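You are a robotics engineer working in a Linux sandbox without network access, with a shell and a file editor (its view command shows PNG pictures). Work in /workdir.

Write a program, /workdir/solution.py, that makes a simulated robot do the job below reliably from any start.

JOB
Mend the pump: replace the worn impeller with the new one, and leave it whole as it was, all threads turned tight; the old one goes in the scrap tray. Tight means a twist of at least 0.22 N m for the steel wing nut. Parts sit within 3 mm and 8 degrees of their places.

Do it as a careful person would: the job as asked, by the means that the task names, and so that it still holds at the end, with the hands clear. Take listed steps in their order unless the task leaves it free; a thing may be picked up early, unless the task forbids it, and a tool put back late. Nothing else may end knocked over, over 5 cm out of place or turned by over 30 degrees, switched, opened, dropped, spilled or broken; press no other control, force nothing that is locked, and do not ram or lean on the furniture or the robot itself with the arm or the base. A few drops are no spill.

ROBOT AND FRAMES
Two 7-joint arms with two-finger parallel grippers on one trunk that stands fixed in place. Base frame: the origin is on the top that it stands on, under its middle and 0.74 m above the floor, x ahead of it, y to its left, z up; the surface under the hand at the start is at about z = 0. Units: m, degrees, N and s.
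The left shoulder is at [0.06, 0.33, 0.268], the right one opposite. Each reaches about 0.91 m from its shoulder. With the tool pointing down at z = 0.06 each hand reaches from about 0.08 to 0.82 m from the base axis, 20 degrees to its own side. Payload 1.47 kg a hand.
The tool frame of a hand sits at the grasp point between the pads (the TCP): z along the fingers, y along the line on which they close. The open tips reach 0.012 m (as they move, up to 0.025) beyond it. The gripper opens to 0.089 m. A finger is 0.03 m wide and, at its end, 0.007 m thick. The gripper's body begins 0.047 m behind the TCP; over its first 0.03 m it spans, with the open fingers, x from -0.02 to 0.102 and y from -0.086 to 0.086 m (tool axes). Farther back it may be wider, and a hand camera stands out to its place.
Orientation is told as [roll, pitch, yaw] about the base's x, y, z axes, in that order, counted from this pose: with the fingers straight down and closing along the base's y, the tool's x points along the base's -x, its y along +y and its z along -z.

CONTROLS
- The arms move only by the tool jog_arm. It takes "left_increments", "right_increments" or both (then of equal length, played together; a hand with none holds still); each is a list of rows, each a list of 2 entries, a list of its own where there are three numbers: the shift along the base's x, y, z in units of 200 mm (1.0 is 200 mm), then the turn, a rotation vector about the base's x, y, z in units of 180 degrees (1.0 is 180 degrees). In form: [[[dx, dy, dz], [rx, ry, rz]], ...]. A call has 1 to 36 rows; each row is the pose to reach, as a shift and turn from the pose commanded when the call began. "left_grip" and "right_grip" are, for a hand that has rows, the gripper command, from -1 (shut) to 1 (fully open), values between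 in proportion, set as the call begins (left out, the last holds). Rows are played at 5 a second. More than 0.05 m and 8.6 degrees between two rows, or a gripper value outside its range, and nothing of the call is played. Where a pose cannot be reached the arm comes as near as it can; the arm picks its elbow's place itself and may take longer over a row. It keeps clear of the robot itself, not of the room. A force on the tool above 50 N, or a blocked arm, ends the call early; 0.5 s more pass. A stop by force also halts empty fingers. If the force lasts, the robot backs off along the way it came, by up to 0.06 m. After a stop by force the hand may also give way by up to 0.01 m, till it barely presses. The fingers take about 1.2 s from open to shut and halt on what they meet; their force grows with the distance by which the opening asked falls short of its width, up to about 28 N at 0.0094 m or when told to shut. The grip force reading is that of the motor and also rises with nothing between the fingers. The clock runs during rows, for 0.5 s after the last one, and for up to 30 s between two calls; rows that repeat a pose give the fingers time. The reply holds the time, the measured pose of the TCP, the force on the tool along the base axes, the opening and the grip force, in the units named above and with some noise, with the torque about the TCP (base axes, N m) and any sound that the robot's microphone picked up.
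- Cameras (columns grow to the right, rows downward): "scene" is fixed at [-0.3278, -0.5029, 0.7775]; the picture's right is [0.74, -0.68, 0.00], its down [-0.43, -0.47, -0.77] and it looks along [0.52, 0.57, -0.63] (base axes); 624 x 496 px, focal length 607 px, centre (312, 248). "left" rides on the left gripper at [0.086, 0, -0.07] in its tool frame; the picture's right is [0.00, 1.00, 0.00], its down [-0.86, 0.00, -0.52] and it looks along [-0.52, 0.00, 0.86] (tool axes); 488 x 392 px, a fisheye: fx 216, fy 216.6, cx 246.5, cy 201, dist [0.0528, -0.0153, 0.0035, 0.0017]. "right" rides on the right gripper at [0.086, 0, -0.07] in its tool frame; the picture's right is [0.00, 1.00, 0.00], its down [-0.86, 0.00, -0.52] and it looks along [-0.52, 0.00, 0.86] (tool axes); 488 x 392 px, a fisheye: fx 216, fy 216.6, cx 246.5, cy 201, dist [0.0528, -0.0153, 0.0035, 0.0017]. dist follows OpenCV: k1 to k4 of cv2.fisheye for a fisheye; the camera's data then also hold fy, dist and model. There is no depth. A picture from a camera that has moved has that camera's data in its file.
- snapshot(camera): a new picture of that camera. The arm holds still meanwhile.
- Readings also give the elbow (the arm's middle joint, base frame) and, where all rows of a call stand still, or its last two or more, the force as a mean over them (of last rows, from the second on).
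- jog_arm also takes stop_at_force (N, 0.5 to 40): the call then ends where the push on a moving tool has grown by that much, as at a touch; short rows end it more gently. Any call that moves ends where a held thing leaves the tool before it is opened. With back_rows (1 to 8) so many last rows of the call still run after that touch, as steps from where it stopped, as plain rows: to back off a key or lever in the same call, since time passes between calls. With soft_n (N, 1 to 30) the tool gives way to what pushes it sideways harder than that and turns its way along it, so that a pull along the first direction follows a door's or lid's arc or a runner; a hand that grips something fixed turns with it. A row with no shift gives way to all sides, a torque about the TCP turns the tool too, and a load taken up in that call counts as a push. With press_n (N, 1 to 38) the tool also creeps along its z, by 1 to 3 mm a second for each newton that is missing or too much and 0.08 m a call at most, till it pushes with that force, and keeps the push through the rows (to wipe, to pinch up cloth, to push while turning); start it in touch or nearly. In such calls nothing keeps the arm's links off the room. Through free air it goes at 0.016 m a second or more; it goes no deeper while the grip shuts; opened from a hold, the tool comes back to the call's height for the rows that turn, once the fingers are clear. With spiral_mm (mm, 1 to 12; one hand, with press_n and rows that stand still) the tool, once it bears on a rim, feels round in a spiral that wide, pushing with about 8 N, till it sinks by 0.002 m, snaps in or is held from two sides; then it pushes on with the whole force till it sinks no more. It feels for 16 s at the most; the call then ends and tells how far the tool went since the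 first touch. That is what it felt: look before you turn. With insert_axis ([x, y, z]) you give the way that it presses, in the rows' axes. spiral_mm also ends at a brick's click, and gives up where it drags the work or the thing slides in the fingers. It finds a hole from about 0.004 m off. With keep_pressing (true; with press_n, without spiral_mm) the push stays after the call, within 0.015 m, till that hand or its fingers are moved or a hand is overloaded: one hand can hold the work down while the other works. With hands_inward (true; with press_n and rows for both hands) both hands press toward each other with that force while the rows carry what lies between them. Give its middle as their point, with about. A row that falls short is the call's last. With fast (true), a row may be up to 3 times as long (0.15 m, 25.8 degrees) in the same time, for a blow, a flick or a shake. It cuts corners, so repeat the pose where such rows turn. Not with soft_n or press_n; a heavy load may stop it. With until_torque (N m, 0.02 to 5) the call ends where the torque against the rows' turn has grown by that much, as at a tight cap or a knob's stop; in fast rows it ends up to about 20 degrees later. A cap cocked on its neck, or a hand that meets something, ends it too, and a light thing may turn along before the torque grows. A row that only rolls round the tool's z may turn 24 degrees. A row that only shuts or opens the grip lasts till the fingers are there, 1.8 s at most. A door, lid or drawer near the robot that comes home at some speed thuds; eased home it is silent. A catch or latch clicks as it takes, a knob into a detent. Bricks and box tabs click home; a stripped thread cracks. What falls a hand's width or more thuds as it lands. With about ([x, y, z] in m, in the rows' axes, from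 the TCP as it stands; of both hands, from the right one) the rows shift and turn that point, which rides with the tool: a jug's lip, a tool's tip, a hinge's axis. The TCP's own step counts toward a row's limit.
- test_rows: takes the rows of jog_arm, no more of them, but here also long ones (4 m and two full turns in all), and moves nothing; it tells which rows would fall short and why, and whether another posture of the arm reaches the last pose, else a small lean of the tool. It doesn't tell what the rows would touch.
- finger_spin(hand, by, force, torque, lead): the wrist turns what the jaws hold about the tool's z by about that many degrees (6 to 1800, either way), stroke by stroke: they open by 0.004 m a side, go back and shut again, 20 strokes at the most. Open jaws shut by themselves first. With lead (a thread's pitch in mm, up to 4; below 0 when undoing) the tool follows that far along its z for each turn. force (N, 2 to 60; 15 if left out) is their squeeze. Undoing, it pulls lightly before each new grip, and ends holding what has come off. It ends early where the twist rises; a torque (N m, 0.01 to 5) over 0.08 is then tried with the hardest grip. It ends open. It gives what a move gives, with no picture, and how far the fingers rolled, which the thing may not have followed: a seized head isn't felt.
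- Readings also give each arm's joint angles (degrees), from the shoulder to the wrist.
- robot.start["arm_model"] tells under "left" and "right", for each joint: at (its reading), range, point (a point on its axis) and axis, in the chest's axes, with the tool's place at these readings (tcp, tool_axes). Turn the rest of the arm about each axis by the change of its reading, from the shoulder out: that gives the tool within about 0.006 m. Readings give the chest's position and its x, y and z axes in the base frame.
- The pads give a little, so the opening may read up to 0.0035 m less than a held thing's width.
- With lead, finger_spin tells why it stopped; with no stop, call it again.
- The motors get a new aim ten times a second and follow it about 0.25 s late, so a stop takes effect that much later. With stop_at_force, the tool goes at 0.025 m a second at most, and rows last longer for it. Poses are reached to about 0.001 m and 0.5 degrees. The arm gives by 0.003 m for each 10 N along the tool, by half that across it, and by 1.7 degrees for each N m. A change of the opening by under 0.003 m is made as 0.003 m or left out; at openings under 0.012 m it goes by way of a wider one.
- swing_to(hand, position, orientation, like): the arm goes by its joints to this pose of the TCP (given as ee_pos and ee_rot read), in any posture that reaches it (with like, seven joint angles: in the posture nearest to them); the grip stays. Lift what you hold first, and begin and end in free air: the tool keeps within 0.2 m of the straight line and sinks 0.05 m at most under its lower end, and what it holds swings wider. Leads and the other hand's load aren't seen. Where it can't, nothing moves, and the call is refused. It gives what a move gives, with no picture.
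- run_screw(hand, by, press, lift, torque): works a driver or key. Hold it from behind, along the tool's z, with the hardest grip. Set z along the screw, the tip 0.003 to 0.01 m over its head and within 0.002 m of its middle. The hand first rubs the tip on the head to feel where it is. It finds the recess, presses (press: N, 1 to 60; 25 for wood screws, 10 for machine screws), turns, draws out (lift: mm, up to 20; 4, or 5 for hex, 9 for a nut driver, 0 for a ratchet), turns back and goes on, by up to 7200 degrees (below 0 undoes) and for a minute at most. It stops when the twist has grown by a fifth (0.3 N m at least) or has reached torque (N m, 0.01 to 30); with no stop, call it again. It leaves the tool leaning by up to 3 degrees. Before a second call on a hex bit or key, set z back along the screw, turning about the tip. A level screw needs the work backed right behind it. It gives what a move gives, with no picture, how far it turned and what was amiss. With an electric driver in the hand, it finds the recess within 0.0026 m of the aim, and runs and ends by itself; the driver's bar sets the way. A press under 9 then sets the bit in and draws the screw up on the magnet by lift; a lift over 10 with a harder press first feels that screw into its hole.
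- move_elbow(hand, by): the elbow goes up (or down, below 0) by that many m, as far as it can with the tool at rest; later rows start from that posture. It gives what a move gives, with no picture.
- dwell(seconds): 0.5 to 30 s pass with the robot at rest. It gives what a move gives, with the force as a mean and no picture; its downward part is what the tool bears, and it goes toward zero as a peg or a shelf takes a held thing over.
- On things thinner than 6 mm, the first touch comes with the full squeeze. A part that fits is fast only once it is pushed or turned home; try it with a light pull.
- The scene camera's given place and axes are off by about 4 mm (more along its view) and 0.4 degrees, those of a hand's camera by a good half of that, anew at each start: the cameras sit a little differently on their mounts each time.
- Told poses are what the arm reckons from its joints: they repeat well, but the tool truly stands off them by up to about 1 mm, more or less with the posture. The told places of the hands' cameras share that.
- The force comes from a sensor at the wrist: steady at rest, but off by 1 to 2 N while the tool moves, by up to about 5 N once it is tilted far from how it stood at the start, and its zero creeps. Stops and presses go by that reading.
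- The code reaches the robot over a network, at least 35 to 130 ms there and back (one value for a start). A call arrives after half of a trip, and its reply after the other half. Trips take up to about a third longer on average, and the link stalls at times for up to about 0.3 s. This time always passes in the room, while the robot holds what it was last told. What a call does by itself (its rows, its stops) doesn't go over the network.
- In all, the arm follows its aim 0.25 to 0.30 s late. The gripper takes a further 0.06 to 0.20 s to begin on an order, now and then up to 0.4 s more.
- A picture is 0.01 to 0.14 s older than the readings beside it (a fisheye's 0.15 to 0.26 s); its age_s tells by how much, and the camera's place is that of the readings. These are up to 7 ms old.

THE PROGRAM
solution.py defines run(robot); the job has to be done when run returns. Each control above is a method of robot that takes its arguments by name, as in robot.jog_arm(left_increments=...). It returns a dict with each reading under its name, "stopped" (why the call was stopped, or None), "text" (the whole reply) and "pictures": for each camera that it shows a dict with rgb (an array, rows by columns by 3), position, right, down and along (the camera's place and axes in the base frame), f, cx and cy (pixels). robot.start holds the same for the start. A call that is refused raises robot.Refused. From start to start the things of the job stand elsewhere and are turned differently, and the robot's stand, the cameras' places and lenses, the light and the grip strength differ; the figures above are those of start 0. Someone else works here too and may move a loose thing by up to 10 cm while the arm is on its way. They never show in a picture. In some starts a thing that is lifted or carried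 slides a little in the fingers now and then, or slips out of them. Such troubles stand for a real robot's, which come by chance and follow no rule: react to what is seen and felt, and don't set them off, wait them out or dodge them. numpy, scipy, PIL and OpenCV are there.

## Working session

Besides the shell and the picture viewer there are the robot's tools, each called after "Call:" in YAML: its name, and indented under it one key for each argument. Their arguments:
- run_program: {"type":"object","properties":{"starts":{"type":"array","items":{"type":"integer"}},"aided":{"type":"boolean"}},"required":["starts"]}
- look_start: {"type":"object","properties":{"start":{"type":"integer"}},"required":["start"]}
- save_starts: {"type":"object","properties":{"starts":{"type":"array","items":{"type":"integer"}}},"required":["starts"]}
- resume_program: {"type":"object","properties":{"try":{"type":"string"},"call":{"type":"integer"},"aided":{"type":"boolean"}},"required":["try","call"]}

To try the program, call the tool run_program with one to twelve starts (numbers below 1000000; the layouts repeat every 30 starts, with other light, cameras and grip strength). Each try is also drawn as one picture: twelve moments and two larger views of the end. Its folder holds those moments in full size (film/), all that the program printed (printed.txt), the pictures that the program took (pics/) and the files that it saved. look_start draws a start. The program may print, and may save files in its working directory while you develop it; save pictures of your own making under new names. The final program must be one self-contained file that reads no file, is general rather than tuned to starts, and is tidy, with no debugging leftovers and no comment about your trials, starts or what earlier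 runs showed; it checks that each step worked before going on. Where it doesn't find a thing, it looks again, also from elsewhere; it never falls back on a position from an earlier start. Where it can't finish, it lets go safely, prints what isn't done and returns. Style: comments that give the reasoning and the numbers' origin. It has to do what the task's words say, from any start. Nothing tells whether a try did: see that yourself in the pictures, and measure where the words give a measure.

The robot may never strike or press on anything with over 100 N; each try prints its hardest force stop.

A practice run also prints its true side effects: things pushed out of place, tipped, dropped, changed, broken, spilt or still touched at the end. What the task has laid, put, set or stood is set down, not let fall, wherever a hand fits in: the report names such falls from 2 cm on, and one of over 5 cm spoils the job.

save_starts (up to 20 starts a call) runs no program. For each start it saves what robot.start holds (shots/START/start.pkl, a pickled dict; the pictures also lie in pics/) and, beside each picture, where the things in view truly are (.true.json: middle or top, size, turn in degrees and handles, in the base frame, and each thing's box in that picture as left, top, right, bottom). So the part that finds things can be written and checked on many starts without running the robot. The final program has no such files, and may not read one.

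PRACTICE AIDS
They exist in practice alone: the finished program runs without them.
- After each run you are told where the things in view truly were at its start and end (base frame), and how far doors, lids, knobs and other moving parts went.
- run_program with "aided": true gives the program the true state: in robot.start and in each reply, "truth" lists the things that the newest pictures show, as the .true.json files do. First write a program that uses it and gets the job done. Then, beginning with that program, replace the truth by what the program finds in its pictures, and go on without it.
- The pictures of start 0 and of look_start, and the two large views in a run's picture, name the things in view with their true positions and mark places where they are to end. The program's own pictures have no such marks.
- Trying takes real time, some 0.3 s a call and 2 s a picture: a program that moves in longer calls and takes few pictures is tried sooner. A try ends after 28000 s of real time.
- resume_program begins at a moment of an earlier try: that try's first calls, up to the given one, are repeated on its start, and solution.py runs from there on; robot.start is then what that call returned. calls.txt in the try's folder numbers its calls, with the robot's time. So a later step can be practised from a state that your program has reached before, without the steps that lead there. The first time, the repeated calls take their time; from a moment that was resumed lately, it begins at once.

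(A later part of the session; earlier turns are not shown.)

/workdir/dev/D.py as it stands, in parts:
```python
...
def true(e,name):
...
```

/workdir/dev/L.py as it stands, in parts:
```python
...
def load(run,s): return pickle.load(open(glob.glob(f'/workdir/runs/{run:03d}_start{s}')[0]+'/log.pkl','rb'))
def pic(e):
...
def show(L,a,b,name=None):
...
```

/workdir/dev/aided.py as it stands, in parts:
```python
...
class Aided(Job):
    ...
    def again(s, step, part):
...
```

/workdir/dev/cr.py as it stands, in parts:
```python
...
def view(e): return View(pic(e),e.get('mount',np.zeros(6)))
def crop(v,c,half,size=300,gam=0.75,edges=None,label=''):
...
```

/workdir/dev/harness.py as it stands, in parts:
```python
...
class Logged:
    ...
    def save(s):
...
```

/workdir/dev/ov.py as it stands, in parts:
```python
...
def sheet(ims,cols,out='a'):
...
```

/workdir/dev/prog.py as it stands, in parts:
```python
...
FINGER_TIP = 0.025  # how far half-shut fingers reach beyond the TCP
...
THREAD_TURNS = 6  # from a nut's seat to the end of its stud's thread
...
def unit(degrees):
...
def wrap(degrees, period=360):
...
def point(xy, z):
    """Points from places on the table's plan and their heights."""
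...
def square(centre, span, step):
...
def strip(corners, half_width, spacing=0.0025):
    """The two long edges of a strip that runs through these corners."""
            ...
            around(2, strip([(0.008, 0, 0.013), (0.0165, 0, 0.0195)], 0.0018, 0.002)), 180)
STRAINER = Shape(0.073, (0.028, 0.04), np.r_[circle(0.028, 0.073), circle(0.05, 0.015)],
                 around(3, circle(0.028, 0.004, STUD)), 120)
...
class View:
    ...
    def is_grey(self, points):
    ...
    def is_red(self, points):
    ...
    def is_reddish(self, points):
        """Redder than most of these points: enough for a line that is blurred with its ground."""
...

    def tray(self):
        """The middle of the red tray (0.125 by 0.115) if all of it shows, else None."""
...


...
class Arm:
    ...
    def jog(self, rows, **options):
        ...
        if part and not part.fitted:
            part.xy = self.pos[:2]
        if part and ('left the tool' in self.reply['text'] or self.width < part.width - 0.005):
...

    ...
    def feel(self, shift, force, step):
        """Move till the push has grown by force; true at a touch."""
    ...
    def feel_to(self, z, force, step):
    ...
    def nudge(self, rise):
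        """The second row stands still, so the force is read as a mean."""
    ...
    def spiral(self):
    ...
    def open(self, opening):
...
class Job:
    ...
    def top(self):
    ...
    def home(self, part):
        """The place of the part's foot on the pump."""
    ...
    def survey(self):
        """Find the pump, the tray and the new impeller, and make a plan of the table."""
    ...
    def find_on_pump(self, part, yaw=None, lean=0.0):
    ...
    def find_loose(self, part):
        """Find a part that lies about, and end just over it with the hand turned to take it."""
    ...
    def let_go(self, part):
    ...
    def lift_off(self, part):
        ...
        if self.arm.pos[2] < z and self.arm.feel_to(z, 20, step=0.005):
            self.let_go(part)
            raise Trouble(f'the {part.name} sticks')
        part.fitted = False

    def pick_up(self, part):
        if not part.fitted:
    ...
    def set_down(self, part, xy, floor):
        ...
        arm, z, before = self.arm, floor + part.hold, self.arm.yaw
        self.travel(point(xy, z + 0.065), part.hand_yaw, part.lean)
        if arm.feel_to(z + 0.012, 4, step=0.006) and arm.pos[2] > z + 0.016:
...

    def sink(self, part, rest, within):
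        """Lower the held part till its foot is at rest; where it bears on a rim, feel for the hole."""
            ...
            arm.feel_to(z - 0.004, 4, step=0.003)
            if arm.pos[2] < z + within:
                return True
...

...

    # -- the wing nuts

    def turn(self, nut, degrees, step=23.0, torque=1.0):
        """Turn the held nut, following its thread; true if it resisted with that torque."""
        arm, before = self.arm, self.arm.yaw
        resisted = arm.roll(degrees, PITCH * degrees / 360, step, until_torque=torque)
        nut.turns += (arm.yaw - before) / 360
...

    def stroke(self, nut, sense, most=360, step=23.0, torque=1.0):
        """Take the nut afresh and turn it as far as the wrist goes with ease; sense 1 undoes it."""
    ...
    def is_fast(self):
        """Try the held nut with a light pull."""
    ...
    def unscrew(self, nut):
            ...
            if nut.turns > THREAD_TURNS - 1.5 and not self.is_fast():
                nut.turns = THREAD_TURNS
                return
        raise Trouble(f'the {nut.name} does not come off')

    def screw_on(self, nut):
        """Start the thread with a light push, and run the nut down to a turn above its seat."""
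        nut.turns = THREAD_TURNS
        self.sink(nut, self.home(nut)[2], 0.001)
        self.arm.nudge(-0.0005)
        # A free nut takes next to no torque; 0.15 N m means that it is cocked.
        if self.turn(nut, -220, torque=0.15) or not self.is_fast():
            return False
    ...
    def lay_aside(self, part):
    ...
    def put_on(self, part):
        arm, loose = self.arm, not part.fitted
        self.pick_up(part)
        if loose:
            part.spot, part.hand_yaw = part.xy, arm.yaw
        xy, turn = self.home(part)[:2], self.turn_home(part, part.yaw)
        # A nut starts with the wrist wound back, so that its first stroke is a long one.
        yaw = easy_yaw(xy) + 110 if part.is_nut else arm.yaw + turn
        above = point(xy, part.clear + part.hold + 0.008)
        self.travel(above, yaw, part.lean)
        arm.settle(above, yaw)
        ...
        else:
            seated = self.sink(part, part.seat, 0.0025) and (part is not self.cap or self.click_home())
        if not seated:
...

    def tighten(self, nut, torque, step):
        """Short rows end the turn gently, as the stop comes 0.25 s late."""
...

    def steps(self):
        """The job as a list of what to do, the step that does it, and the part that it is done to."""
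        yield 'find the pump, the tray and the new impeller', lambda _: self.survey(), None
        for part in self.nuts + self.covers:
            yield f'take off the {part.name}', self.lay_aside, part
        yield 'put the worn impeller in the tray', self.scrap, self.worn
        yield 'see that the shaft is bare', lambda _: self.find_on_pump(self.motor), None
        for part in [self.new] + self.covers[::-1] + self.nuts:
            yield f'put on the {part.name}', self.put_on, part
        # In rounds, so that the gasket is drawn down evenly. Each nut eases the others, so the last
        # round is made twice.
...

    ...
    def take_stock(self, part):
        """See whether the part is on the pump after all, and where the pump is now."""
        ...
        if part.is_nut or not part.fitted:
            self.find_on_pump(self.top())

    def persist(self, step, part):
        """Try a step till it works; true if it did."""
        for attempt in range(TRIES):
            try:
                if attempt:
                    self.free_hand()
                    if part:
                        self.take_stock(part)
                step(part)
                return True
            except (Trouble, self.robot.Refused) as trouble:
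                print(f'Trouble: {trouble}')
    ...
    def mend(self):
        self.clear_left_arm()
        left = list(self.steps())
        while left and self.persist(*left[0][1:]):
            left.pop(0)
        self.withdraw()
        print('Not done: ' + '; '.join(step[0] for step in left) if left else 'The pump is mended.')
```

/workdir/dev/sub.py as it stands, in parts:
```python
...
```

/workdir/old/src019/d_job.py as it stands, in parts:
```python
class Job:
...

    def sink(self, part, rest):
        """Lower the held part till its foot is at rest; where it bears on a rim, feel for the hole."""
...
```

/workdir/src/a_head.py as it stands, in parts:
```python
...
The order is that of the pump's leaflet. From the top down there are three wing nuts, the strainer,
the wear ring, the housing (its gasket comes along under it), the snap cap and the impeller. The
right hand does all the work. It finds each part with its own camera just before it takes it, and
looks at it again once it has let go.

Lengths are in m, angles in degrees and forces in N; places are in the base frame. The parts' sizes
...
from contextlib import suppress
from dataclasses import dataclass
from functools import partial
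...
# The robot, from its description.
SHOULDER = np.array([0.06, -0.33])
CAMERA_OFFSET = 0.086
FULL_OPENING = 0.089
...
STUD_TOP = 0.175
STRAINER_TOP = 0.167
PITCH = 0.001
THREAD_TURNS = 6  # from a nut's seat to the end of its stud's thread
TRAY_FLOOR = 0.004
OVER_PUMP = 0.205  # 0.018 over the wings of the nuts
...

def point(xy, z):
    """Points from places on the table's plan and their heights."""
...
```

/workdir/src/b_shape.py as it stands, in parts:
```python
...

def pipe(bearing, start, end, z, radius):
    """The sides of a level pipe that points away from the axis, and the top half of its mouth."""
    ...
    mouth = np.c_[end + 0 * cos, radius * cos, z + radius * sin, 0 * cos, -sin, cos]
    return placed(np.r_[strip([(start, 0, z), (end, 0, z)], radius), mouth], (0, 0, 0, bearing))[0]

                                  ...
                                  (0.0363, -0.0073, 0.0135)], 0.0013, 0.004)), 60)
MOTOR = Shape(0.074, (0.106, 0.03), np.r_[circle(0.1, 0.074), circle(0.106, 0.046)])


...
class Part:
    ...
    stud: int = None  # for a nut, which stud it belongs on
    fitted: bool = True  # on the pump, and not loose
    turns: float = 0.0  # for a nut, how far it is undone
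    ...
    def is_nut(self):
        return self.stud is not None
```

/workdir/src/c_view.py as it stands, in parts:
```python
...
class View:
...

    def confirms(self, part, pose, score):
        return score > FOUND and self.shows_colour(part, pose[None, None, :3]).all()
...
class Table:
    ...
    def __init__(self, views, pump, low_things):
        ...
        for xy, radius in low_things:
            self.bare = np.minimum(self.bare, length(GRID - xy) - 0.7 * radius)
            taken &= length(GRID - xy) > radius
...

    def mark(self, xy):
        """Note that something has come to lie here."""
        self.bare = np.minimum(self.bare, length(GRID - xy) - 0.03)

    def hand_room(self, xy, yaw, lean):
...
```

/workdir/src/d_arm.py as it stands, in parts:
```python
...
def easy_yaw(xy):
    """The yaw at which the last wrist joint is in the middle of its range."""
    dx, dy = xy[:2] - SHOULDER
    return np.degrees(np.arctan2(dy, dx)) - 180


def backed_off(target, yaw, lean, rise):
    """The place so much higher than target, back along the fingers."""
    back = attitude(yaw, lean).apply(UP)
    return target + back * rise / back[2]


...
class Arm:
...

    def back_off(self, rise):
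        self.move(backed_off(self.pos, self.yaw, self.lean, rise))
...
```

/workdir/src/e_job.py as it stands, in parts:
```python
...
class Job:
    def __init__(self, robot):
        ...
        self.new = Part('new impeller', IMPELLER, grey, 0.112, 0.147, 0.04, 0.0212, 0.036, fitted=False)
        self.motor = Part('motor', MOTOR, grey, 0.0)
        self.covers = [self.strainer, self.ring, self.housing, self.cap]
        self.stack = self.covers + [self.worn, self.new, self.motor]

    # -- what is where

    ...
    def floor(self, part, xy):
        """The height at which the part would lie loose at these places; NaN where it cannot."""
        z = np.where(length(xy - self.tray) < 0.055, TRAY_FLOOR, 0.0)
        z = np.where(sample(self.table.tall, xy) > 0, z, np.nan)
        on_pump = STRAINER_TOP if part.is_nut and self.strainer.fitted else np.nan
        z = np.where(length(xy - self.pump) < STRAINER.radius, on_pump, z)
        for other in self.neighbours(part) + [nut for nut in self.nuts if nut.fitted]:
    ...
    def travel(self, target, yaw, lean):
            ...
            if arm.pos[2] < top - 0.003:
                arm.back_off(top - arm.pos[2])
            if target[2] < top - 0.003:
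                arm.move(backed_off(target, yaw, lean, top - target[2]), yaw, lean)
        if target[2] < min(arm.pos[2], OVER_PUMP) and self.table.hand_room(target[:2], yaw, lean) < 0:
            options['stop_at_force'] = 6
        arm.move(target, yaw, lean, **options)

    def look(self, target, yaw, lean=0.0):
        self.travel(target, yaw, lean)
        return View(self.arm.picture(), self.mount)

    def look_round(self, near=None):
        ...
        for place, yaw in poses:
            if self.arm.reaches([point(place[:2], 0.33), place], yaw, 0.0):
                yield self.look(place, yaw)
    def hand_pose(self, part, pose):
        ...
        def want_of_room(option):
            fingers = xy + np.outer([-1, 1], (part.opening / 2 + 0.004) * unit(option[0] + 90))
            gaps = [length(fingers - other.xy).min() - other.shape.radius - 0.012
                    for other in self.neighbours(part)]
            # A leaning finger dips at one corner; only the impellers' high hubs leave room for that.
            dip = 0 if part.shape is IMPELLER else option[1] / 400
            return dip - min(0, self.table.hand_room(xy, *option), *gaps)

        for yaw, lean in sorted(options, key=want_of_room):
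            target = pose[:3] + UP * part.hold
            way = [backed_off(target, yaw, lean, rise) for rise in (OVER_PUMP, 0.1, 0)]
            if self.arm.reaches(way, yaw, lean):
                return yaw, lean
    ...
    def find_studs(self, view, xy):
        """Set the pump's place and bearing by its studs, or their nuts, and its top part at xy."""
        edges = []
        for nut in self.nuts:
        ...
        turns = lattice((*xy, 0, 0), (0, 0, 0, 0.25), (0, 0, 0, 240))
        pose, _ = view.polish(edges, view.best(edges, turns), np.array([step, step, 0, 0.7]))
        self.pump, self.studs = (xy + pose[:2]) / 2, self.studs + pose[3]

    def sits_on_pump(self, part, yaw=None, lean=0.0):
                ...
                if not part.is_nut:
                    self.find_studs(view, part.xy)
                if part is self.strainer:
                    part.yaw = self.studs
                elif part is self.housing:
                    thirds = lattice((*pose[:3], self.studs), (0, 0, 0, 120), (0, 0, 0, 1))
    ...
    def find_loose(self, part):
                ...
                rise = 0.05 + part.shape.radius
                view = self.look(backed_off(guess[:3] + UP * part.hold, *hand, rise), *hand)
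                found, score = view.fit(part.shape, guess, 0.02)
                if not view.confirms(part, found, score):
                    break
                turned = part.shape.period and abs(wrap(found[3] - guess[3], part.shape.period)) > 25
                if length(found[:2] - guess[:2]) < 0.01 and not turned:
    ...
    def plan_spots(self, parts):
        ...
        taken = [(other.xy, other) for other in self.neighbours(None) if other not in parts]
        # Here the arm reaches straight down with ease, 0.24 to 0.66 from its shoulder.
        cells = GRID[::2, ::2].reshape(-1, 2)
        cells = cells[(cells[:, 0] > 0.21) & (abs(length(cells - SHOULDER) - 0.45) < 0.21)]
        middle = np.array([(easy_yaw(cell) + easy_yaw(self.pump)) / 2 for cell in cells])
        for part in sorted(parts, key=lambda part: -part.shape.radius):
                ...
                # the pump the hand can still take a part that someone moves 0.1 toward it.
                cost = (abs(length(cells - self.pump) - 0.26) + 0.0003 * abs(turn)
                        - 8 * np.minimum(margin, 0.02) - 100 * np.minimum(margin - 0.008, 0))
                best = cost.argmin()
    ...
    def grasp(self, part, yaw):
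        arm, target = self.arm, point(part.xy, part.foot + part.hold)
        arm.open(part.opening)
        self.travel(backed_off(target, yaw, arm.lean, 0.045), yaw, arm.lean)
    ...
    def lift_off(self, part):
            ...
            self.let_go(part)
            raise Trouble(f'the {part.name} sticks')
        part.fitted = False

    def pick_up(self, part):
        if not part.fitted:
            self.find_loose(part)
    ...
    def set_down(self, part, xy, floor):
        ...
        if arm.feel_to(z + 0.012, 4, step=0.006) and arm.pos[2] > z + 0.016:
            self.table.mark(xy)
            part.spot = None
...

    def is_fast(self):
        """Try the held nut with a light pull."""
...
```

```bash
cd /workdir && cp dev/prog.py dev/prog20.py && cp -r src old/src20 && cd dev && cat > ga.py <<'E'
from cr import *
# red arc statistic in pump looks with the strainer off
R={}
for s in (1,2,3,15,17,18,21,23,24,25,27,29):
    L=load(20,s)
    for i,e in enumerate(L):
        if i<33 or 'fits' not in e: continue
        name,pose,score,ok=e['fits'][0]
        if not ok or 'nut' in name or name=='strainer' or (pose[2]<0.05 and name!='motor'): continue
        m=true(e,'pump motor'); g=tr(e,'gasket')
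        on=bool(g) and abs(g[0]['foot_top_z'][0]-0.1)<0.01
        v=view(e); xy=pose[:2]; d=v.eye[:2]-xy; b=np.degrees(np.arctan2(d[1],d[0]))
        arc=xy+np.arange(0.051,0.0595,0.001)[:,None,None]*unit(b+np.arange(-60,61,3))
        red=v.is_red(point(arc,0.103)).any(0).mean(); rr=v.is_reddish(point(arc,0.103)).any(0).mean()
        R.setdefault((name,on,bool(g)),[]).append((round(red,2),round(rr,2),s,i))
for k,v in sorted(R.items()): print(k,len(v),'red',min(x[0] for x in v),max(x[0] for x in v),'reddish',min(x[1] for x in v),max(x[1] for x in v), sorted(v)[:2] if k[1] else sorted(v)[-2:])
E
python ga.py | sed 's/np.float64//g'
```

```text
('housing', False, True) 2 red 0.0 0.0 reddish 0.0 0.0 [((0.0), (0.0), 17, 468), ((0.0), (0.0), 17, 489)]
('housing', True, True) 18 red 0.71 0.8 reddish 0.78 0.8 [((0.71), (0.78), 3, 475), ((0.76), (0.78), 3, 322)]
('impeller cap', False, True) 34 red 0.0 0.0 reddish 0.0 0.0 [((0.0), (0.0), 27, 529), ((0.0), (0.0), 27, 551)]
('impeller cap', True, True) 7 red 1.0 1.0 reddish 0.0 0.0 [((1.0), (0.0), 29, 334), ((1.0), (0.0), 29, 362)]
('motor', False, True) 10 red 0.0 0.0 reddish 0.0 0.0 [((0.0), (0.0), 25, 384), ((0.0), (0.0), 27, 403)]
('motor', True, True) 1 red 1.0 1.0 reddish 0.0 0.0 [((1.0), (0.0), 29, 413)]
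('new impeller', False, True) 13 red 0.0 0.0 reddish 0.0 0.0 [((0.0), (0.0), 25, 461), ((0.0), (0.0), 27, 433)]
('new impeller', True, True) 1 red 1.0 1.0 reddish 0.0 0.0 [((1.0), (0.0), 29, 436)]
('wear ring', False, True) 1 red 0.0 0.0 reddish 0.0 0.0 [((0.0), (0.0), 17, 522)]
('wear ring', True, True) 19 red 0.68 0.8 reddish 0.73 0.8 [((0.68), (0.76), 21, 299), ((0.71), (0.78), 1, 350)]
('worn impeller', False, True) 10 red 0.0 0.0 reddish 0.0 0.0 [((0.0), (0.0), 25, 357), ((0.0), (0.0), 27, 377)]
('worn impeller', True, True) 1 red 1.0 1.0 reddish 0.0 0.0 [((1.0), (0.0), 29, 387)]
```

```bash
cd /workdir/dev && cat > tn.py <<'E'
from cr import *
L=load(20,1); ims=[]
for i in range(150,len(L)):
    e=L[i]
    if 'pic' not in e: continue
    t=[t for t in tr(e,'wing nut') if t['tilt']>45]
    if not t: continue
    t=t[0]; v=view(e); c=np.array(t['centre']); d=np.linalg.norm(c-v.eye)
    if d<0.3: 
        print(i,round(d,3),np.round(v.eye-c,2),t['centre'],t['yaw'],t['tilt'],t.get('size'),t['foot_top_z'])
        ims.append(crop(v,np.r_[c[:2],0.0075],0.035,300,label=str(i)))
ov.sheet(ims[:12],4)
E
python tn.py
```

```text
195 0.215 [0.13 0.07 0.16] [0.343, -0.233, 0.007] 166.0 90 [0.035, 0.015, 0.02] [-0.005, 0.02]
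211 0.18 [-0.08 -0.03  0.16] [0.343, -0.233, 0.007] 166.0 90 [0.035, 0.015, 0.02] [-0.005, 0.02]
221 0.196 [ 0.11 -0.01  0.16] [0.343, -0.233, 0.007] 166.0 90 [0.035, 0.015, 0.02] [-0.005, 0.02]
227 0.22 [ 0.14 -0.05  0.16] [0.343, -0.233, 0.007] 166.0 90 [0.035, 0.015, 0.02] [-0.005, 0.02]
243 0.267 [0.21 0.03 0.16] [0.343, -0.233, 0.007] 166.0 90 [0.035, 0.015, 0.02] [-0.005, 0.02]
320 0.213 [ 0.11 -0.09  0.16] [0.343, -0.233, 0.007] 166.0 90 [0.035, 0.015, 0.02] [-0.005, 0.02]
367 0.173 [ 0.03 -0.02  0.17] [0.343, -0.233, 0.007] 166.0 90 [0.035, 0.015, 0.02] [-0.005, 0.02]
435 0.247 [ 0.19 -0.06  0.15] [0.343, -0.233, 0.007] 166.0 90 [0.035, 0.015, 0.02] [-0.005, 0.02]
463 0.24 [-0.03  0.14  0.2 ] [0.343, -0.233, 0.007] 166.0 90 [0.035, 0.015, 0.02] [-0.005, 0.02]
500 0.247 [ 0.19 -0.06  0.15] [0.343, -0.233, 0.007] 166.0 90 [0.035, 0.015, 0.02] [-0.005, 0.02]
```

View /workdir/pics/a.png

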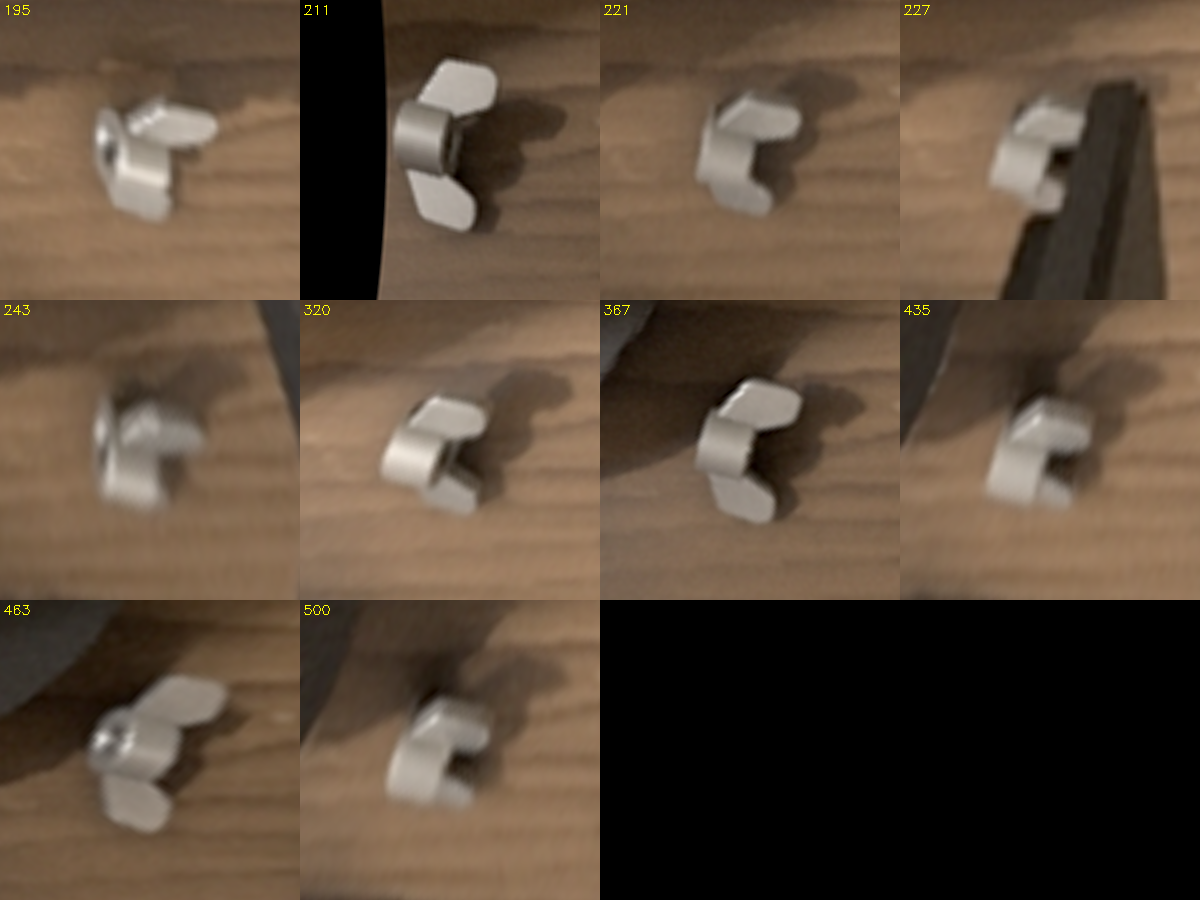

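```bash
cd /workdir && cat > dev/ed1.py <<'E'
from sub import sub
sub('src/a_head.py',[
('''the wear ring, the housing (its gasket comes along under it), the snap cap and the impeller. The
right hand does all the work. It finds each part with its own camera just before it takes it, and
looks at it again once it has let go.
''','''the wear ring, the housing (its gasket clings under it as a rule), the snap cap and the impeller.
The right hand does all the work. It finds each part with its own camera just before it takes it,
and looks at it again once it has let go.
'''),
('''SHOULDER = np.array([0.06, -0.33])
''','''SHOULDER = np.array([0.06, -0.33, 0.268])
REACH = 0.725  # from the shoulder to the wrist, with the elbow still a little bent
WRIST = 0.308  # behind the TCP
'''),
('''STRAINER_TOP = 0.167
''','''STRAINER_TOP = 0.167
SPIGOT_TOP = 0.106
GASKET_THICKNESS = 0.003
'''),
('''def point(xy, z):''','''def bearing(vector):
    return np.degrees(np.arctan2(vector[1], vector[0]))


def point(xy, z):'''),
])
sub('src/b_shape.py',[
('def pipe(bearing, start, end, z, radius):','def pipe(yaw, start, end, z, radius):'),
('(0, 0, 0, bearing))[0]','(0, 0, 0, yaw))[0]'),
('''MOTOR = Shape(0.074, (0.106, 0.03), np.r_[circle(0.1, 0.074), circle(0.106, 0.046)])
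''','''GASKET = Shape(0.056, (0.003, 0.0515), np.r_[circle(0.003, 0.056), circle(0.003, 0.047)])
MOTOR = Shape(0.074, (SPIGOT_TOP, 0.03), np.r_[circle(0.1, 0.074), circle(SPIGOT_TOP, 0.046)])
'''),
('''    fitted: bool = True''','''    aside: float = 0.0  # the TCP from its axis, along the line on which the fingers close
    fitted: bool = True'''),
('''        return self.stud is not None
''','''        return self.stud is not None

    def grip(self, foot, yaw):
        """Where a hand at this yaw holds the part when its foot is there."""
        return foot + point(self.aside * unit(yaw + 90), self.hold)
'''),
])
sub('src/c_view.py',[
('''    def confirms(self''','''    def shows_gasket(self, xy):
        """Whether it is on the motor at xy. Under the housing, 3 mm of its near side still show."""
        ways = unit(bearing(self.eye[:2] - xy) + np.arange(-60, 61, 3))
        band = xy + np.arange(0.047, 0.06, 0.001)[:, None, None] * ways
        return self.is_red(point(band, 0.1 + GASKET_THICKNESS)).any(0).mean() > 0.3

    def confirms(self'''),
('''    def mark(self, xy):
        """Note that something has come to lie here."""
        self.bare = np.minimum(self.bare, length(GRID - xy) - 0.03)
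''','''    def mark(self, xy, radius):
        """Note that something has come to lie here."""
        self.bare = np.minimum(self.bare, length(GRID - xy) - radius)
'''),
('self.bare = np.minimum(self.bare, length(GRID - xy) - 0.7 * radius)','self.mark(xy, 0.7 * radius)'),
])
sub('src/d_arm.py',[
('''    dx, dy = xy[:2] - SHOULDER
    return np.degrees(np.arctan2(dy, dx)) - 180
''','''    return bearing(xy[:2] - SHOULDER[:2]) - 180
'''),
('''    """The place so much higher than target, back along the fingers."""
    back = attitude(yaw, lean).apply(UP)
    return target + back * rise / back[2]
''','''    """So much higher than target, back along the fingers, and drawn in as far as the reach asks."""
    back = attitude(yaw, lean).apply(UP)
    place = target + rise * (back / back[2] if lean > 0 else UP)
    wrist = place + WRIST * back - SHOULDER
    excess = 1 - np.sqrt(REACH ** 2 - wrist[2] ** 2) / length(wrist[:2])
    return place - point(max(excess, 0) * wrist[:2], 0)
'''),
('''    def back_off(self, rise):''','''    def raise_elbow(self):
        """After work near the trunk the elbow stays out sideways, low enough to sweep the table."""
        elbow = self.reply['right_elbow'] - SHOULDER
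        if abs(elbow[:2] @ unit(easy_yaw(self.pos) + 90)) > 0.12:
            self.reply = self.robot.move_elbow(hand='right', by=0.3)

    def back_off(self, rise):'''),
])
sub('src/e_job.py',[
('''        self.motor = Part(''','''        # The gasket is wider than the jaws open, so it is taken by its wall.
        self.gasket = Part('gasket', GASKET, View.is_red, 0.1, STUD_TOP, 0.0255, 0.0115, 0.028, aside=0.05)
        self.motor = Part('''),
('''[self.worn, self.new, self.motor]
''','''[self.worn, self.new, self.motor]
        self.todo = []
'''),
('''        z = np.where(length(xy - self.tray) < 0.055, TRAY_FLOOR, 0.0)
''','''        z = np.where(length(xy - self.tray) < 0.055, TRAY_FLOOR, 0.0)
        if part is self.housing and self.gasket.fitted:
            z = z - GASKET_THICKNESS
'''),
('''                arm.back_off(top - arm.pos[2])
            if target[2] < top - 0.003:
                arm.move(backed_off(target, yaw, lean, top - target[2]), yaw, lean)
''','''                arm.back_off(top - arm.pos[2])
            arm.raise_elbow()
            if target[2] < top - 0.003:
                arm.move(backed_off(target, yaw, lean, top - target[2]), yaw, lean)
                arm.raise_elbow()
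'''),
('''        self.travel(target, yaw, lean)
        return View(''','''        self.travel(backed_off(target, yaw, lean, 0), yaw, lean)
        return View('''),
('''            if self.arm.reaches([point(place[:2], 0.33), place], yaw, 0.0):''',
 '''            if self.arm.reaches([backed_off(place, yaw, 0, rise) for rise in (0.33 - place[2], 0)], yaw, 0):'''),
('''            fingers = xy + np.outer([-1, 1], (part.opening / 2 + 0.004) * unit(option[0] + 90))
            gaps = [length(fingers - other.xy).min() - other.shape.radius - 0.012
                    for other in self.neighbours(part)]
''','''            tcp = part.grip(pose[:3], option[0])[:2]
            fingers = tcp + np.outer([-1, 1], (part.opening / 2 + 0.004) * unit(option[0] + 90))
            gaps = [length(fingers - other.xy).min() - other.shape.radius for other in self.neighbours(part)]
            if part.hold < 0.03:
                gaps.append(max(sample(self.table.bare, fingers).min(), 0))
            gaps = [gap - 0.012 for gap in gaps] + [self.table.hand_room(tcp, *option)]
'''),
('''            return dip - min(0, self.table.hand_room(xy, *option), *gaps)
''','''            return dip - np.minimum(gaps, 0).sum()
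'''),
('''            target = pose[:3] + UP * part.hold
            way = [backed_off(target, yaw, lean, rise) for rise in (OVER_PUMP, 0.1, 0)]
''','''            target = part.grip(pose[:3], yaw)
            way = [backed_off(target, yaw, lean, rise) for rise in (OVER_PUMP, 0.1)] + [target]
'''),
('''        """Set the pump's place and bearing by its studs, or their nuts, and its top part at xy."""
''','''        """Set the pump's place, near xy, and its bearing by its studs or their nuts and a wide rim."""
'''),
('''        pose, _ = view.polish(edges, view.best(edges, turns), np.array([step, step, 0, 0.7]))
        self.pump, self.studs = (xy + pose[:2]) / 2, self.studs + pose[3]
''','''        pose, steps = view.best(edges, turns), np.array([step, step, 0, 0.7])
        widest = self.strainer if self.strainer.fitted else self.motor
        edges = np.r_[edges, placed(widest.shape.rims, (0, 0, widest.seat, 0))[0]]
        pose, _ = view.polish(edges, view.best(edges, lattice(pose, steps, (5, 5, 0, 6))), steps)
        self.pump, self.studs = pose[:2], self.studs + pose[3]
'''),
('''                    self.find_studs(view, part.xy)
                if part is self.strainer:''','''                    self.find_studs(view, part.xy)
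                if not self.strainer.fitted and part is not self.strainer:
                    self.gasket.fitted = view.shows_gasket(self.pump)
                if part is self.strainer:'''),
('''backed_off(guess[:3] + UP * part.hold, *hand, rise), *hand)''','''backed_off(part.grip(guess[:3], hand[0]), *hand, rise), *hand)'''),
('''                if not view.confirms(part, found, score):
                    break
''','''                if not view.confirms(part, found, score) or np.isnan(self.floor(part, found[:2])):
                    break
'''),
('''        # Here the arm reaches straight down with ease, 0.24 to 0.66 from its shoulder.
        cells = GRID[::2, ::2].reshape(-1, 2)
        cells = cells[(cells[:, 0] > 0.21) & (abs(length(cells - SHOULDER) - 0.45) < 0.21)]
''','''        # From 0.24 to 0.62 out from its shoulder, the arm still gets at a part that is moved by 0.1.
        cells = GRID[::2, ::2].reshape(-1, 2)
        cells = cells[(cells[:, 0] > 0.21) & (abs(length(cells - SHOULDER[:2]) - 0.43) < 0.19)]
        stretch = np.maximum(length(cells - SHOULDER[:2]) - 0.56, 0)
'''),
('''+ 0.0003 * abs(turn)
''','''+ 0.0003 * abs(turn) + 2 * stretch
'''),
('''        arm, target = self.arm, point(part.xy, part.foot + part.hold)
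''','''        arm, target = self.arm, part.grip(point(part.xy, part.foot), yaw)
'''),
('''            raise Trouble(f'the {part.name} sticks')
        part.fitted = False
''','''            raise Trouble(f'the {part.name} sticks')
        part.fitted = False
        if part is self.housing:
            self.gasket.fitted = False
'''),
('self.table.mark(xy)','self.table.mark(xy, 0.03)'),
])
E
cd dev && python ed1.py && echo ok
```

```text
ok
```

```bash
cd /workdir && cat > dev/ed2.py <<'E'
from sub import sub
sub('src/b_shape.py',[
('''STRAINER = Shape(''','''# A nut on its side, seen from above, with its foot along +x: the foot's face, the sides, the wings.
TOPPLED_NUT = outline([(0.01, 0.0075), (0.008, 0.0075), (-0.001, 0.017), (-0.008, 0.017), (-0.01, 0.015),
                       (-0.01, 0.0105), (-0.002, 0.0075)], 0.008)
STRAINER = Shape('''),
('''def pipe(''','''def outline(half, z):
    """The edge of a flat shape that is alike on both sides of the x axis, from one side's corners."""
    corners = point(np.r_[half, np.multiply(half, (1, -1))[::-1], half[:1]], z)
    return strip(corners, 0, 0.002)[::2]


def pipe('''),
])
sub('src/c_view.py',[
('''    def tray(self):''','''    def toppled_nuts(self):
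        """Poses of nuts on their sides. They show no round rim, but a grey patch of 2 to 8 sq cm."""
        places = square(self.eye[:2], 0.25, 0.002)
        labels, _ = ndimage.label(self.is_grey(point(places, 0.008)))
        areas = np.bincount(labels.ravel()) * 0.002 ** 2
        steps = np.array([0.001, 0.001, 0, 6])
        for label in np.flatnonzero((areas > 2e-4) & (areas < 8e-4)):
            poses = lattice((*places[labels == label].mean(0), 0, 0), steps, (5, 5, 0, 30))
            pose, score = self.polish(TOPPLED_NUT, self.best(TOPPLED_NUT, poses), steps)
            yield pose, score

    def tray(self):'''),
])
sub('src/d_arm.py',[
('part.xy = self.pos[:2]','part.xy = self.pos[:2] - part.aside * unit(self.yaw + 90)'),
])
sub('src/e_job.py',[
('gaps = [gap - 0.012 for gap in gaps] + [self.table.hand_room(tcp, *option)]','gaps = np.r_[np.subtract(gaps, 0.012), self.table.hand_room(tcp, *option)]'),
('self.travel(point(xy, z + 0.065), part.hand_yaw, part.lean)','self.travel(part.grip(point(xy, floor + 0.065), part.hand_yaw), part.hand_yaw, part.lean)'),
('''    # -- the wing nuts

    def turn(self, nut, degrees, step=23.0, torque=1.0):
''','''    def centre_gasket(self):
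        """Push it from between each two studs with shut fingers, so that it drops round the spigot."""
        arm, easy, z = self.arm, easy_yaw(self.pump), self.gasket.seat + FINGER_TIP + 0.001
        arm.open(0.0)
        for way in self.studs + np.array([60, 180, 300]):
            # The studs let it lie up to 0.007 off; the finger, 0.007 thick, ends 0.0008 past its rim.
            start, end = point(self.pump + np.outer([0.072, 0.0622], unit(way)), z)
            self.travel(start + UP * 0.02, easy + wrap(way + 90 - easy, 180), 0.0)
            arm.feel(start - arm.pos, 4, step=0.004)
            arm.feel(end - arm.pos, 3, step=0.002)
            arm.move(start)

    # -- the wing nuts

    def turn(self, nut, degrees, step=23.0, torque=1.0, **options):
'''),
('step, until_torque=torque)','step, until_torque=torque, **options)'),
('''        nut.turns = THREAD_TURNS
        self.sink(nut, self.home(nut)[2], 0.001)
        self.arm.nudge(-0.0005)
        # A free nut takes next to no torque; 0.15 N m means that it is cocked.
        if self.turn(nut, -220, torque=0.15) or not self.is_fast():
            return False
        nut.fitted = True
        while nut.turns > 1.05 and not self.stroke(nut, -1, 360 * (nut.turns - 1), torque=0.15):
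            pass
        return True
''','''        arm, wound_back = self.arm, self.arm.yaw
        for second_try in (False, True):
            nut.turns = THREAD_TURNS
            arm.feel_to(self.home(nut)[2] + nut.hold - 0.004, 4, step=0.003)
            if second_try:
                arm.spiral()
            # A free nut takes next to no torque; 0.15 N m means that it is cocked.
            cocked = self.turn(nut, -220, torque=0.15, press_n=4)
            arm.nudge(0.0012)  # takes the 4 N off again
            if not cocked and self.is_fast():
                nut.fitted = True
                while nut.turns > 1.05 and not self.stroke(nut, -1, 360 * (nut.turns - 1), torque=0.15):
                    pass
                return True
            self.turn(nut, wound_back - arm.yaw)
        return False
'''),
('''        arm, loose = self.arm, not part.fitted
        self.pick_up(part)
''','''        arm, loose = self.arm, not part.fitted
        if loose and part is self.housing and self.gasket.fitted:
            self.centre_gasket()
        self.pick_up(part)
'''),
('''        # A nut starts with the wrist wound back, so that its first stroke is a long one.
        yaw = easy_yaw(xy) + 110 if part.is_nut else arm.yaw + turn
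        above = point(xy, part.clear + part.hold + 0.008)
''','''        yaw, rest = arm.yaw + turn, part.seat
        if part.is_nut:
            # The wrist is wound back, so that the first stroke is a long one.
            yaw = easy_yaw(xy) + 110
        elif part is self.gasket:
            # The fingers go down between two studs, till the inner one meets the spigot.
            yaw, rest = easy_yaw(xy) + wrap(self.studs - 30 - easy_yaw(xy), 120), SPIGOT_TOP
        above = part.grip(point(xy, part.clear + 0.008), yaw)
'''),
('self.sink(part, part.seat, 0.0025)','self.sink(part, rest)'),
('''    def sink(self, part, rest, within):''','''    def sink(self, part, rest):'''),
('z + within','z + 0.0025'),
('''        self.let_go(part)
        self.find_on_pump(part)
        if abs(''','''        self.let_go(part)
        if part is self.gasket:
            self.centre_gasket()
        self.find_on_pump(part)
        if abs('''),
('''    def tighten(self''','''    def see_to_gasket(self, _):
        """If it has dropped from under the housing, the pump is opened once more to lay it in."""
        gasket, inner = self.gasket, [self.new, self.cap, self.housing]
        if not gasket.fitted:
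            gasket.xy = self.housing.spot
            self.find_loose(gasket)
            self.table.mark(gasket.xy, GASKET.radius)
            self.todo[1:1] = self.taking_off(inner[::-1]) + self.putting_on([gasket] + inner)

    def tighten(self'''),
('''    def steps(self):
        """The job as a list of what to do, the step that does it, and the part that it is done to."""
        yield 'find the pump, the tray and the new impeller', lambda _: self.survey(), None
        for part in self.nuts + self.covers:
            yield f'take off the {part.name}', self.lay_aside, part
        yield 'put the worn impeller in the tray', self.scrap, self.worn
        yield 'see that the shaft is bare', lambda _: self.find_on_pump(self.motor), None
        for part in [self.new] + self.covers[::-1] + self.nuts:
            yield f'put on the {part.name}', self.put_on, part
''','''    def taking_off(self, parts):
        return [(f'take off the {part.name}', self.lay_aside, part) for part in parts]

    def putting_on(self, parts):
        return [(f'put on the {part.name}', self.put_on, part) for part in parts]

    def steps(self):
        """The job as a list of what to do, the step that does it, and the part that it is done to."""
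        yield 'find the pump, the tray and the new impeller', lambda _: self.survey(), None
        yield from self.taking_off(self.nuts + self.covers)
        yield 'put the worn impeller in the tray', self.scrap, self.worn
        yield 'see that the shaft is bare', lambda _: self.find_on_pump(self.motor), None
        yield from self.putting_on([self.new, self.cap, self.housing])
        yield 'have the gasket under the housing', self.see_to_gasket, None
        yield from self.putting_on([self.ring, self.strainer] + self.nuts)
'''),
('''            self.find_on_pump(self.top())

''','''            self.find_on_pump(self.top())

    def make_room(self, part):
        """A large part may have been moved up to a small one, where the fingers would tip it."""
        for other in (self.strainer, self.housing):
            if part.hold < 0.045 and not other.fitted and length(other.xy - part.xy) < 0.22:
                self.find_loose(other)
                if length(other.xy - part.xy) < other.shape.radius + part.shape.radius + 0.015:
                    self.lay_aside(other)

'''),
('''                        self.take_stock(part)
''','''                        self.take_stock(part)
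                    if part and not part.fitted:
                        self.make_room(part)
'''),
('''        left = list(self.steps())
        while left and self.persist(*left[0][1:]):
            left.pop(0)
        self.withdraw()
        print('Not done: ' + '; '.join(step[0] for step in left) if left else 'The pump is mended.')
''','''        self.todo = list(self.steps())
        while self.todo and self.persist(*self.todo[0][1:]):
            self.todo.pop(0)
        self.withdraw()
        left = '; '.join(step[0] for step in self.todo)
        print(f'Not done: {left}.' if left else 'The pump is mended.')
'''),
])
E
cd dev && python ed2.py && cd .. && cat src/[a-e]_*.py > dev/prog.py && cd dev && cat > tn2.py <<'E'
from cr import *
L=load(20,1)
for i in range(150,len(L)):
    e=L[i]
    if 'pic' not in e: continue
    t=[t for t in tr(e,'wing nut') if t['tilt']>45]
    v=view(e); o=[]
    c=np.array([0.343,-0.233,0.007]); d=v.eye-c
    for pose,score in v.toppled_nuts():
        if length(pose[:2]-c[:2])<0.015: o.append(('T',np.round((pose[:2]-c[:2])*1e3,1).tolist(),round(pose[3]),round(score,2)))
        elif score>0.5: o.append((np.round(pose[:2],2).tolist(),round(score,2)))
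    if o or length(d[:2])<0.2: print(i,np.round(d,2),o)
E
python tn2.py | sed 's/np.float[0-9]*//g' | head -50
```

```text
195 [0.13 0.07 0.16] [([0.31, -0.01], (0.74)), ([0.32, 0.04], (0.7)), ('T', [-0.3, -3.2], 36, (0.84)), ([0.39, -0.29], (0.52))]
200 [0.12 0.13 0.39] [([0.23, -0.35], (0.77)), ('T', [0.1, 2.1], 61, (1.22)), ([0.4, -0.29], (0.62))]
211 [-0.08 -0.03  0.16] []
216 [0.03 0.17 0.39] [('T', [-1.3, 0.4], 64, (1.35)), ([0.4, -0.29], (0.86))]
221 [ 0.11 -0.01  0.16] [('T', [-4.3, 2.3], 75, (1.18)), ([0.4, -0.29], (0.58))]
227 [ 0.14 -0.05  0.16] [([0.25, -0.41], (0.72)), ([0.26, -0.4], (0.73)), ([0.39, -0.29], (0.62))]
243 [0.21 0.03 0.16] [('T', [-1.9, 0.1], 87, (0.72))]
320 [ 0.11 -0.09  0.16] [('T', [3.4, 4.1], 84, (0.75)), ([0.38, -0.37], (0.65))]
344 [0.15 0.11 0.24] [([0.38, -0.37], (0.57)), ([0.49, -0.26], (0.62))]
367 [ 0.03 -0.02  0.17] [([0.38, -0.38], (0.74))]
420 [-0.1   0.34  0.32] [([0.24, 0.0], (0.68))]
435 [ 0.19 -0.06  0.15] [('T', [-5.2, 4.0], 71, (0.89)), ([0.38, -0.37], (0.6)), ([0.49, -0.25], (0.54))]
442 [-0.1   0.34  0.32] [([0.13, 0.01], (0.63))]
451 [-0.04  0.13  0.34] [([0.07, -0.25], (0.59)), ('T', [-1.3, 3.0], 73, (1.36)), ([0.49, -0.27], (0.75))]
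459 [-0.04  0.14  0.34] [([0.07, 0.04], (0.51)), ([0.16, -0.35], (1.03)), ('T', [-1.0, 3.1], 73, (1.35)), ([0.49, -0.26], (0.8))]
463 [-0.03  0.14  0.2 ] [([0.1, 0.03], (0.59)), ('T', [-0.5, 3.4], 72, (1.0))]
500 [ 0.19 -0.06  0.15] [('T', [-5.0, 4.0], 70, (0.84)), ([0.38, -0.37], (0.59)), ([0.49, -0.26], (0.62))]
569 [-0.14  0.37  0.32] [([0.39, -0.11], (0.56))]
594 [-0.14  0.37  0.32] [([0.39, -0.11], (0.59))]
```

```bash
cd /workdir && cat > dev/ed3.py <<'E'
from sub import sub
sub('src/a_head.py',[('from dataclasses import dataclass','from dataclasses import dataclass, replace')])
sub('src/c_view.py',[('''            yield pose, score

    def tray''','''            if score > 1.2 * FOUND:
                yield pose

    def tray''')])
sub('src/e_job.py',[
('''                    yield pose

    def find_loose''','''                    yield pose
            for pose in view.toppled_nuts() if part.is_nut else ():
                if self.floor(part, pose[:2]) == 0 and self.stand_up(part, pose[:2]):
                    yield np.r_[part.xy, 0, part.yaw]

    def find_loose'''),
('''    def is_fast(self):''','''    def stand_up(self, nut, near):
        """Set a nut that has fallen on its side back on its foot; false if none lies there.

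        It is carried by its wing tips to the housing's free spot, and taken again there with its
        foot 0.007 out of the fingers. Then the hand lies back, till the nut leans by well under the
        42 degrees from which it would fall over again.
        """
        arm, easy, middle, lie_back = self.arm, easy_yaw(near), self.housing.spot, -64
        view = self.look(point(near + CAMERA_OFFSET * unit(easy), 0.31), easy)
        pose = next((pose for pose in view.toppled_nuts() if length(pose[:2] - near) < 0.02), None)
        if pose is None:
            return False
        yaws = [yaw for yaw in easy_yaw(middle) + np.array([45, -45, 70, -70, 95, -95])
                if arm.reaches([point(middle - 0.04 * unit(yaw), z) for z in (0.08, 0.03)], yaw, lie_back)]
        if not yaws:
            raise Trouble(f'the arm cannot lie back to stand the {nut.name} up')
        yaw = max(yaws, key=lambda yaw: min(
            0.02, *self.table.hand_room(middle + np.outer([0.05, 0.15, 0.25], unit(yaw)), yaw, 0)))
        spot = middle - 0.04 * unit(yaw)
        half_turn = max((half for half in (0, 180) if abs(wrap(pose[3] + half - easy)) < MOST_TWIST),
                        key=lambda half: self.table.hand_room(pose[:2], pose[3] + half, 0))
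        lying = replace(nut, hold=0.026, width=0.034, opening=0.05, xy=pose[:2], foot=0.0, spot=spot,
                        hand_yaw=easy_yaw(spot) + wrap(yaw + half_turn - easy_yaw(spot)))
        self.travel(point(lying.xy, 0.1), easy + wrap(pose[3] + half_turn - easy), 0.0)
        self.grasp(lying, arm.yaw)
        self.set_down(lying, spot, 0.0)
        nut.xy = lying.xy = spot - 0.012 * unit(yaw)
        self.grasp(lying, yaw)
        arm.back_off(0.05)
        arm.move(arm.pos, yaw, lie_back)
        arm.feel_to(0.04, 4, step=0.005)
        arm.feel_to(0.025, 2.5, step=0.002)
        self.let_go(lying)
        arm.move(arm.pos, yaw, 0.0)
        nut.yaw = yaw + 90
        return True

    def is_fast(self):'''),
])
E
cd dev && python ed3.py
cat > wrap.py <<'E'
def dump_state(J):
    S = {k: getattr(J, k) for k in ('mount', 'tray', 'pump', 'studs')}
    S['parts'] = {p.name: {k: getattr(p, k) for k in ('fitted', 'turns', 'xy', 'foot', 'yaw', 'home_yaw', 'spot', 'hand_yaw', 'lean')} for p in J.nuts + J.stack + [getattr(J, 'gasket', J.motor)]}
    S['table'] = J.table and (J.table.bare.astype(np.float16), J.table.tall.astype(np.float16), J.table.pump)
    S['todo'] = [s[0] for s in getattr(J, 'todo', [])]; S['opening'] = J.arm.opening
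    return pickle.loads(pickle.dumps(S))
def load_state(J, S):
    for k in ('mount', 'tray', 'pump', 'studs'): setattr(J, k, S[k])
    for p in J.nuts + J.stack + [J.gasket]:
        for k, v in S['parts'].get(p.name, {}).items(): setattr(p, k, v)
    J.table = Table.__new__(Table); J.table.bare, J.table.tall = (a.astype(float) for a in S['table'][:2]); J.table.pump = S['table'][2]
    J.arm.opening = S['opening']
def run(robot):
    L = Logged(robot); J = Job(L); lines = []; states = {}
    import builtins
    def say(*a):
        lines.append('%d/%.0fs ' % (len(L.log), L.time) + ' '.join(map(str, a)))
    def pr(*a):
        say(*a); builtins.print(lines[-1][:110], flush=True)
    globals()['print'] = pr
    old = View.confirms
    def confirms(v, part, pose, score):
        ok = old(v, part, pose, score)
        for e in L.log[::-1]:
            if 'pic' in e:
                e.setdefault('fits', []).append((part.name, pose.copy(), float(score), bool(ok))); e['mount'] = J.mount.copy(); break
        say('  see', part.name, np.round(pose, 4).tolist(), round(float(score), 2), ok)
        return ok
    View.confirms = confirms
    oldp = J.persist
    def persist(step, part):
        L.tag = J.todo[0][0] if J.todo else 'test'; say(L.tag, None if J.pump is None else np.round(J.pump, 4).tolist(), round(J.studs, 2))
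        states[len(L.log)] = dump_state(J)
        r = oldp(step, part)
        open('steps.txt', 'w').write('\n'.join(lines))
        return r
    J.persist = persist
    try:
        if 'experiment' in globals(): experiment(J, L)
        else: J.mend()
    except Exception:
        pr(traceback.format_exc()[-600:]); builtins.print(traceback.format_exc()[-500:])
    open('steps.txt', 'w').write('\n'.join(lines)); L.save(); pickle.dump(states, open('states.pkl', 'wb'))
E
cat > rp20.py <<'E'
"""replay run 20 through the old program; dump state at each step start"""
from D import *
import prog20 as P, sys
src=open('wrap.py').read().split('def load_state')[0]; exec(src)
s=int(sys.argv[1]); L=load(20,s); upto=int(sys.argv[2])
st=pickle.load(open('/workdir/shots/0/start.pkl','rb'))
class Stop(Exception): pass
class R:
    class Refused(Exception): pass
    start=st; i=0
    def __getattr__(r,name):
        def call(**k):
            if r.i>=upto: raise Stop
            e=dict(L[r.i]); assert e['call']==name,(r.i,name,e['call']); r.i+=1
            e['text']='\n'.join(e['text'])
            if 'pic' in e: e['pictures']={'right':pic(e)}
            return e
        return call
r=R(); J=P.Job(r); S={}; op=J.persist
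def persist(step,part): S[r.i]=dump_state(J); return op(step,part)
J.persist=persist
J.arm.reply=L[0]
try: J.mend()
except Stop: S[r.i]=dump_state(J)
pickle.dump(S,open(f'/workdir/runs/020_start{s}/states.pkl','wb')); print(s,list(S))
E
grep -n "" /workdir/runs/020_start17/steps.txt | grep -v "  see" | cut -c1-90 | head -24; grep -v "  see" /workdir/runs/020_start1/steps.txt | head -12 | cut -c1-100;  grep -v "  see" /workdir/runs/020_start23/steps.txt | cut -c1-70 | tail -20 | head -7
```

```text
1:1/3s find the pump, the tray and the new impeller None 0.0
7:33/52s take off the first wing nut [0.1753, 0.05] -0.05
10:114/191s take off the second wing nut [0.1753, 0.05] -0.05
13:193/323s take off the third wing nut [0.1753, 0.05] -0.05
16:268/454s take off the strainer [0.1753, 0.05] -0.05
19:288/483s take off the wear ring [0.1755, 0.0503] 0.53
22:309/514s take off the housing [0.1755, 0.0498] 0.11
25:330/546s take off the impeller cap [0.1756, 0.0502] 0.36
28:353/576s put the worn impeller in the tray [0.1758, 0.0505] 0.1
31:380/612s see that the shaft is bare [0.1755, 0.05] 0.14
33:385/618s put on the new impeller [0.1758, 0.0504] -0.36
36:418/653s put on the impeller cap [0.1754, 0.0499] 0.35
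39:445/691s put on the housing [0.1753, 0.0505] 0.3
42:469/724s put on the wear ring [0.1758, 0.0509] -0.09
44:482/740s Trouble: the fingers shut to 0.0 m, not on the wear ring
49:523/812s put on the strainer [0.1753, 0.0507] 0.4
52:548/845s put on the first wing nut [0.1752, 0.0498] 0.4
55:613/955s put on the second wing nut [0.1752, 0.0498] 0.4
58:674/1059s put on the third wing nut [0.1752, 0.0498] 0.4
61:738/1170s tighten the first wing nut to 0.1 N m [0.1752, 0.0498] 0.4
63:782/1278s tighten the second wing nut to 0.1 N m [0.1752, 0.0498] 0.4
65:823/1377s tighten the third wing nut to 0.1 N m [0.1752, 0.0498] 0.4
67:862/1476s tighten the first wing nut to 0.25 N m [0.1752, 0.0498] 0.4
69:874/1491s tighten the second wing nut to 0.25 N m [0.1752, 0.0498] 0.4
1/3s find the pump, the tray and the new impeller None 0.0
33/53s take off the first wing nut [0.1752, 0.0511] -0.14
112/189s take off the second wing nut [0.1752, 0.0511] -0.14
182/307s Trouble: the second wing nut slipped out of the fingers
244/382s take off the third wing nut [0.1754, 0.0511] -0.29
321/512s take off the strainer [0.1754, 0.0511] -0.29
345/546s take off the wear ring [0.175, 0.051] -0.47
368/577s take off the housing [0.1749, 0.0508] -0.39
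383/602s Trouble: the hand did not get to [0.23 0.3  0.35]
415/644s take off the impeller cap [0.1751, 0.0513] 0.25
436/675s put the worn impeller in the tray [0.1752, 0.0512] -0.46
464/712s see that the shaft is bare [0.1753, 0.0512] -0.47
468/694s put on the wear ring [0.177, 0.0504] -0.9
490/724s put on the strainer [0.1771, 0.0501] -0.7
513/753s put on the first wing nut [0.1765, 0.0496] -0.34
576/854s put on the second wing nut [0.1765, 0.0496] -0.34
641/957s put on the third wing nut [0.1765, 0.0496] -0.34
707/1079s tighten the first wing nut to 0.1 N m [0.1765, 0.0496] -0.34
725/1118s tighten the second wing nut to 0.1 N m [0.1765, 0.0496] -0.3
```

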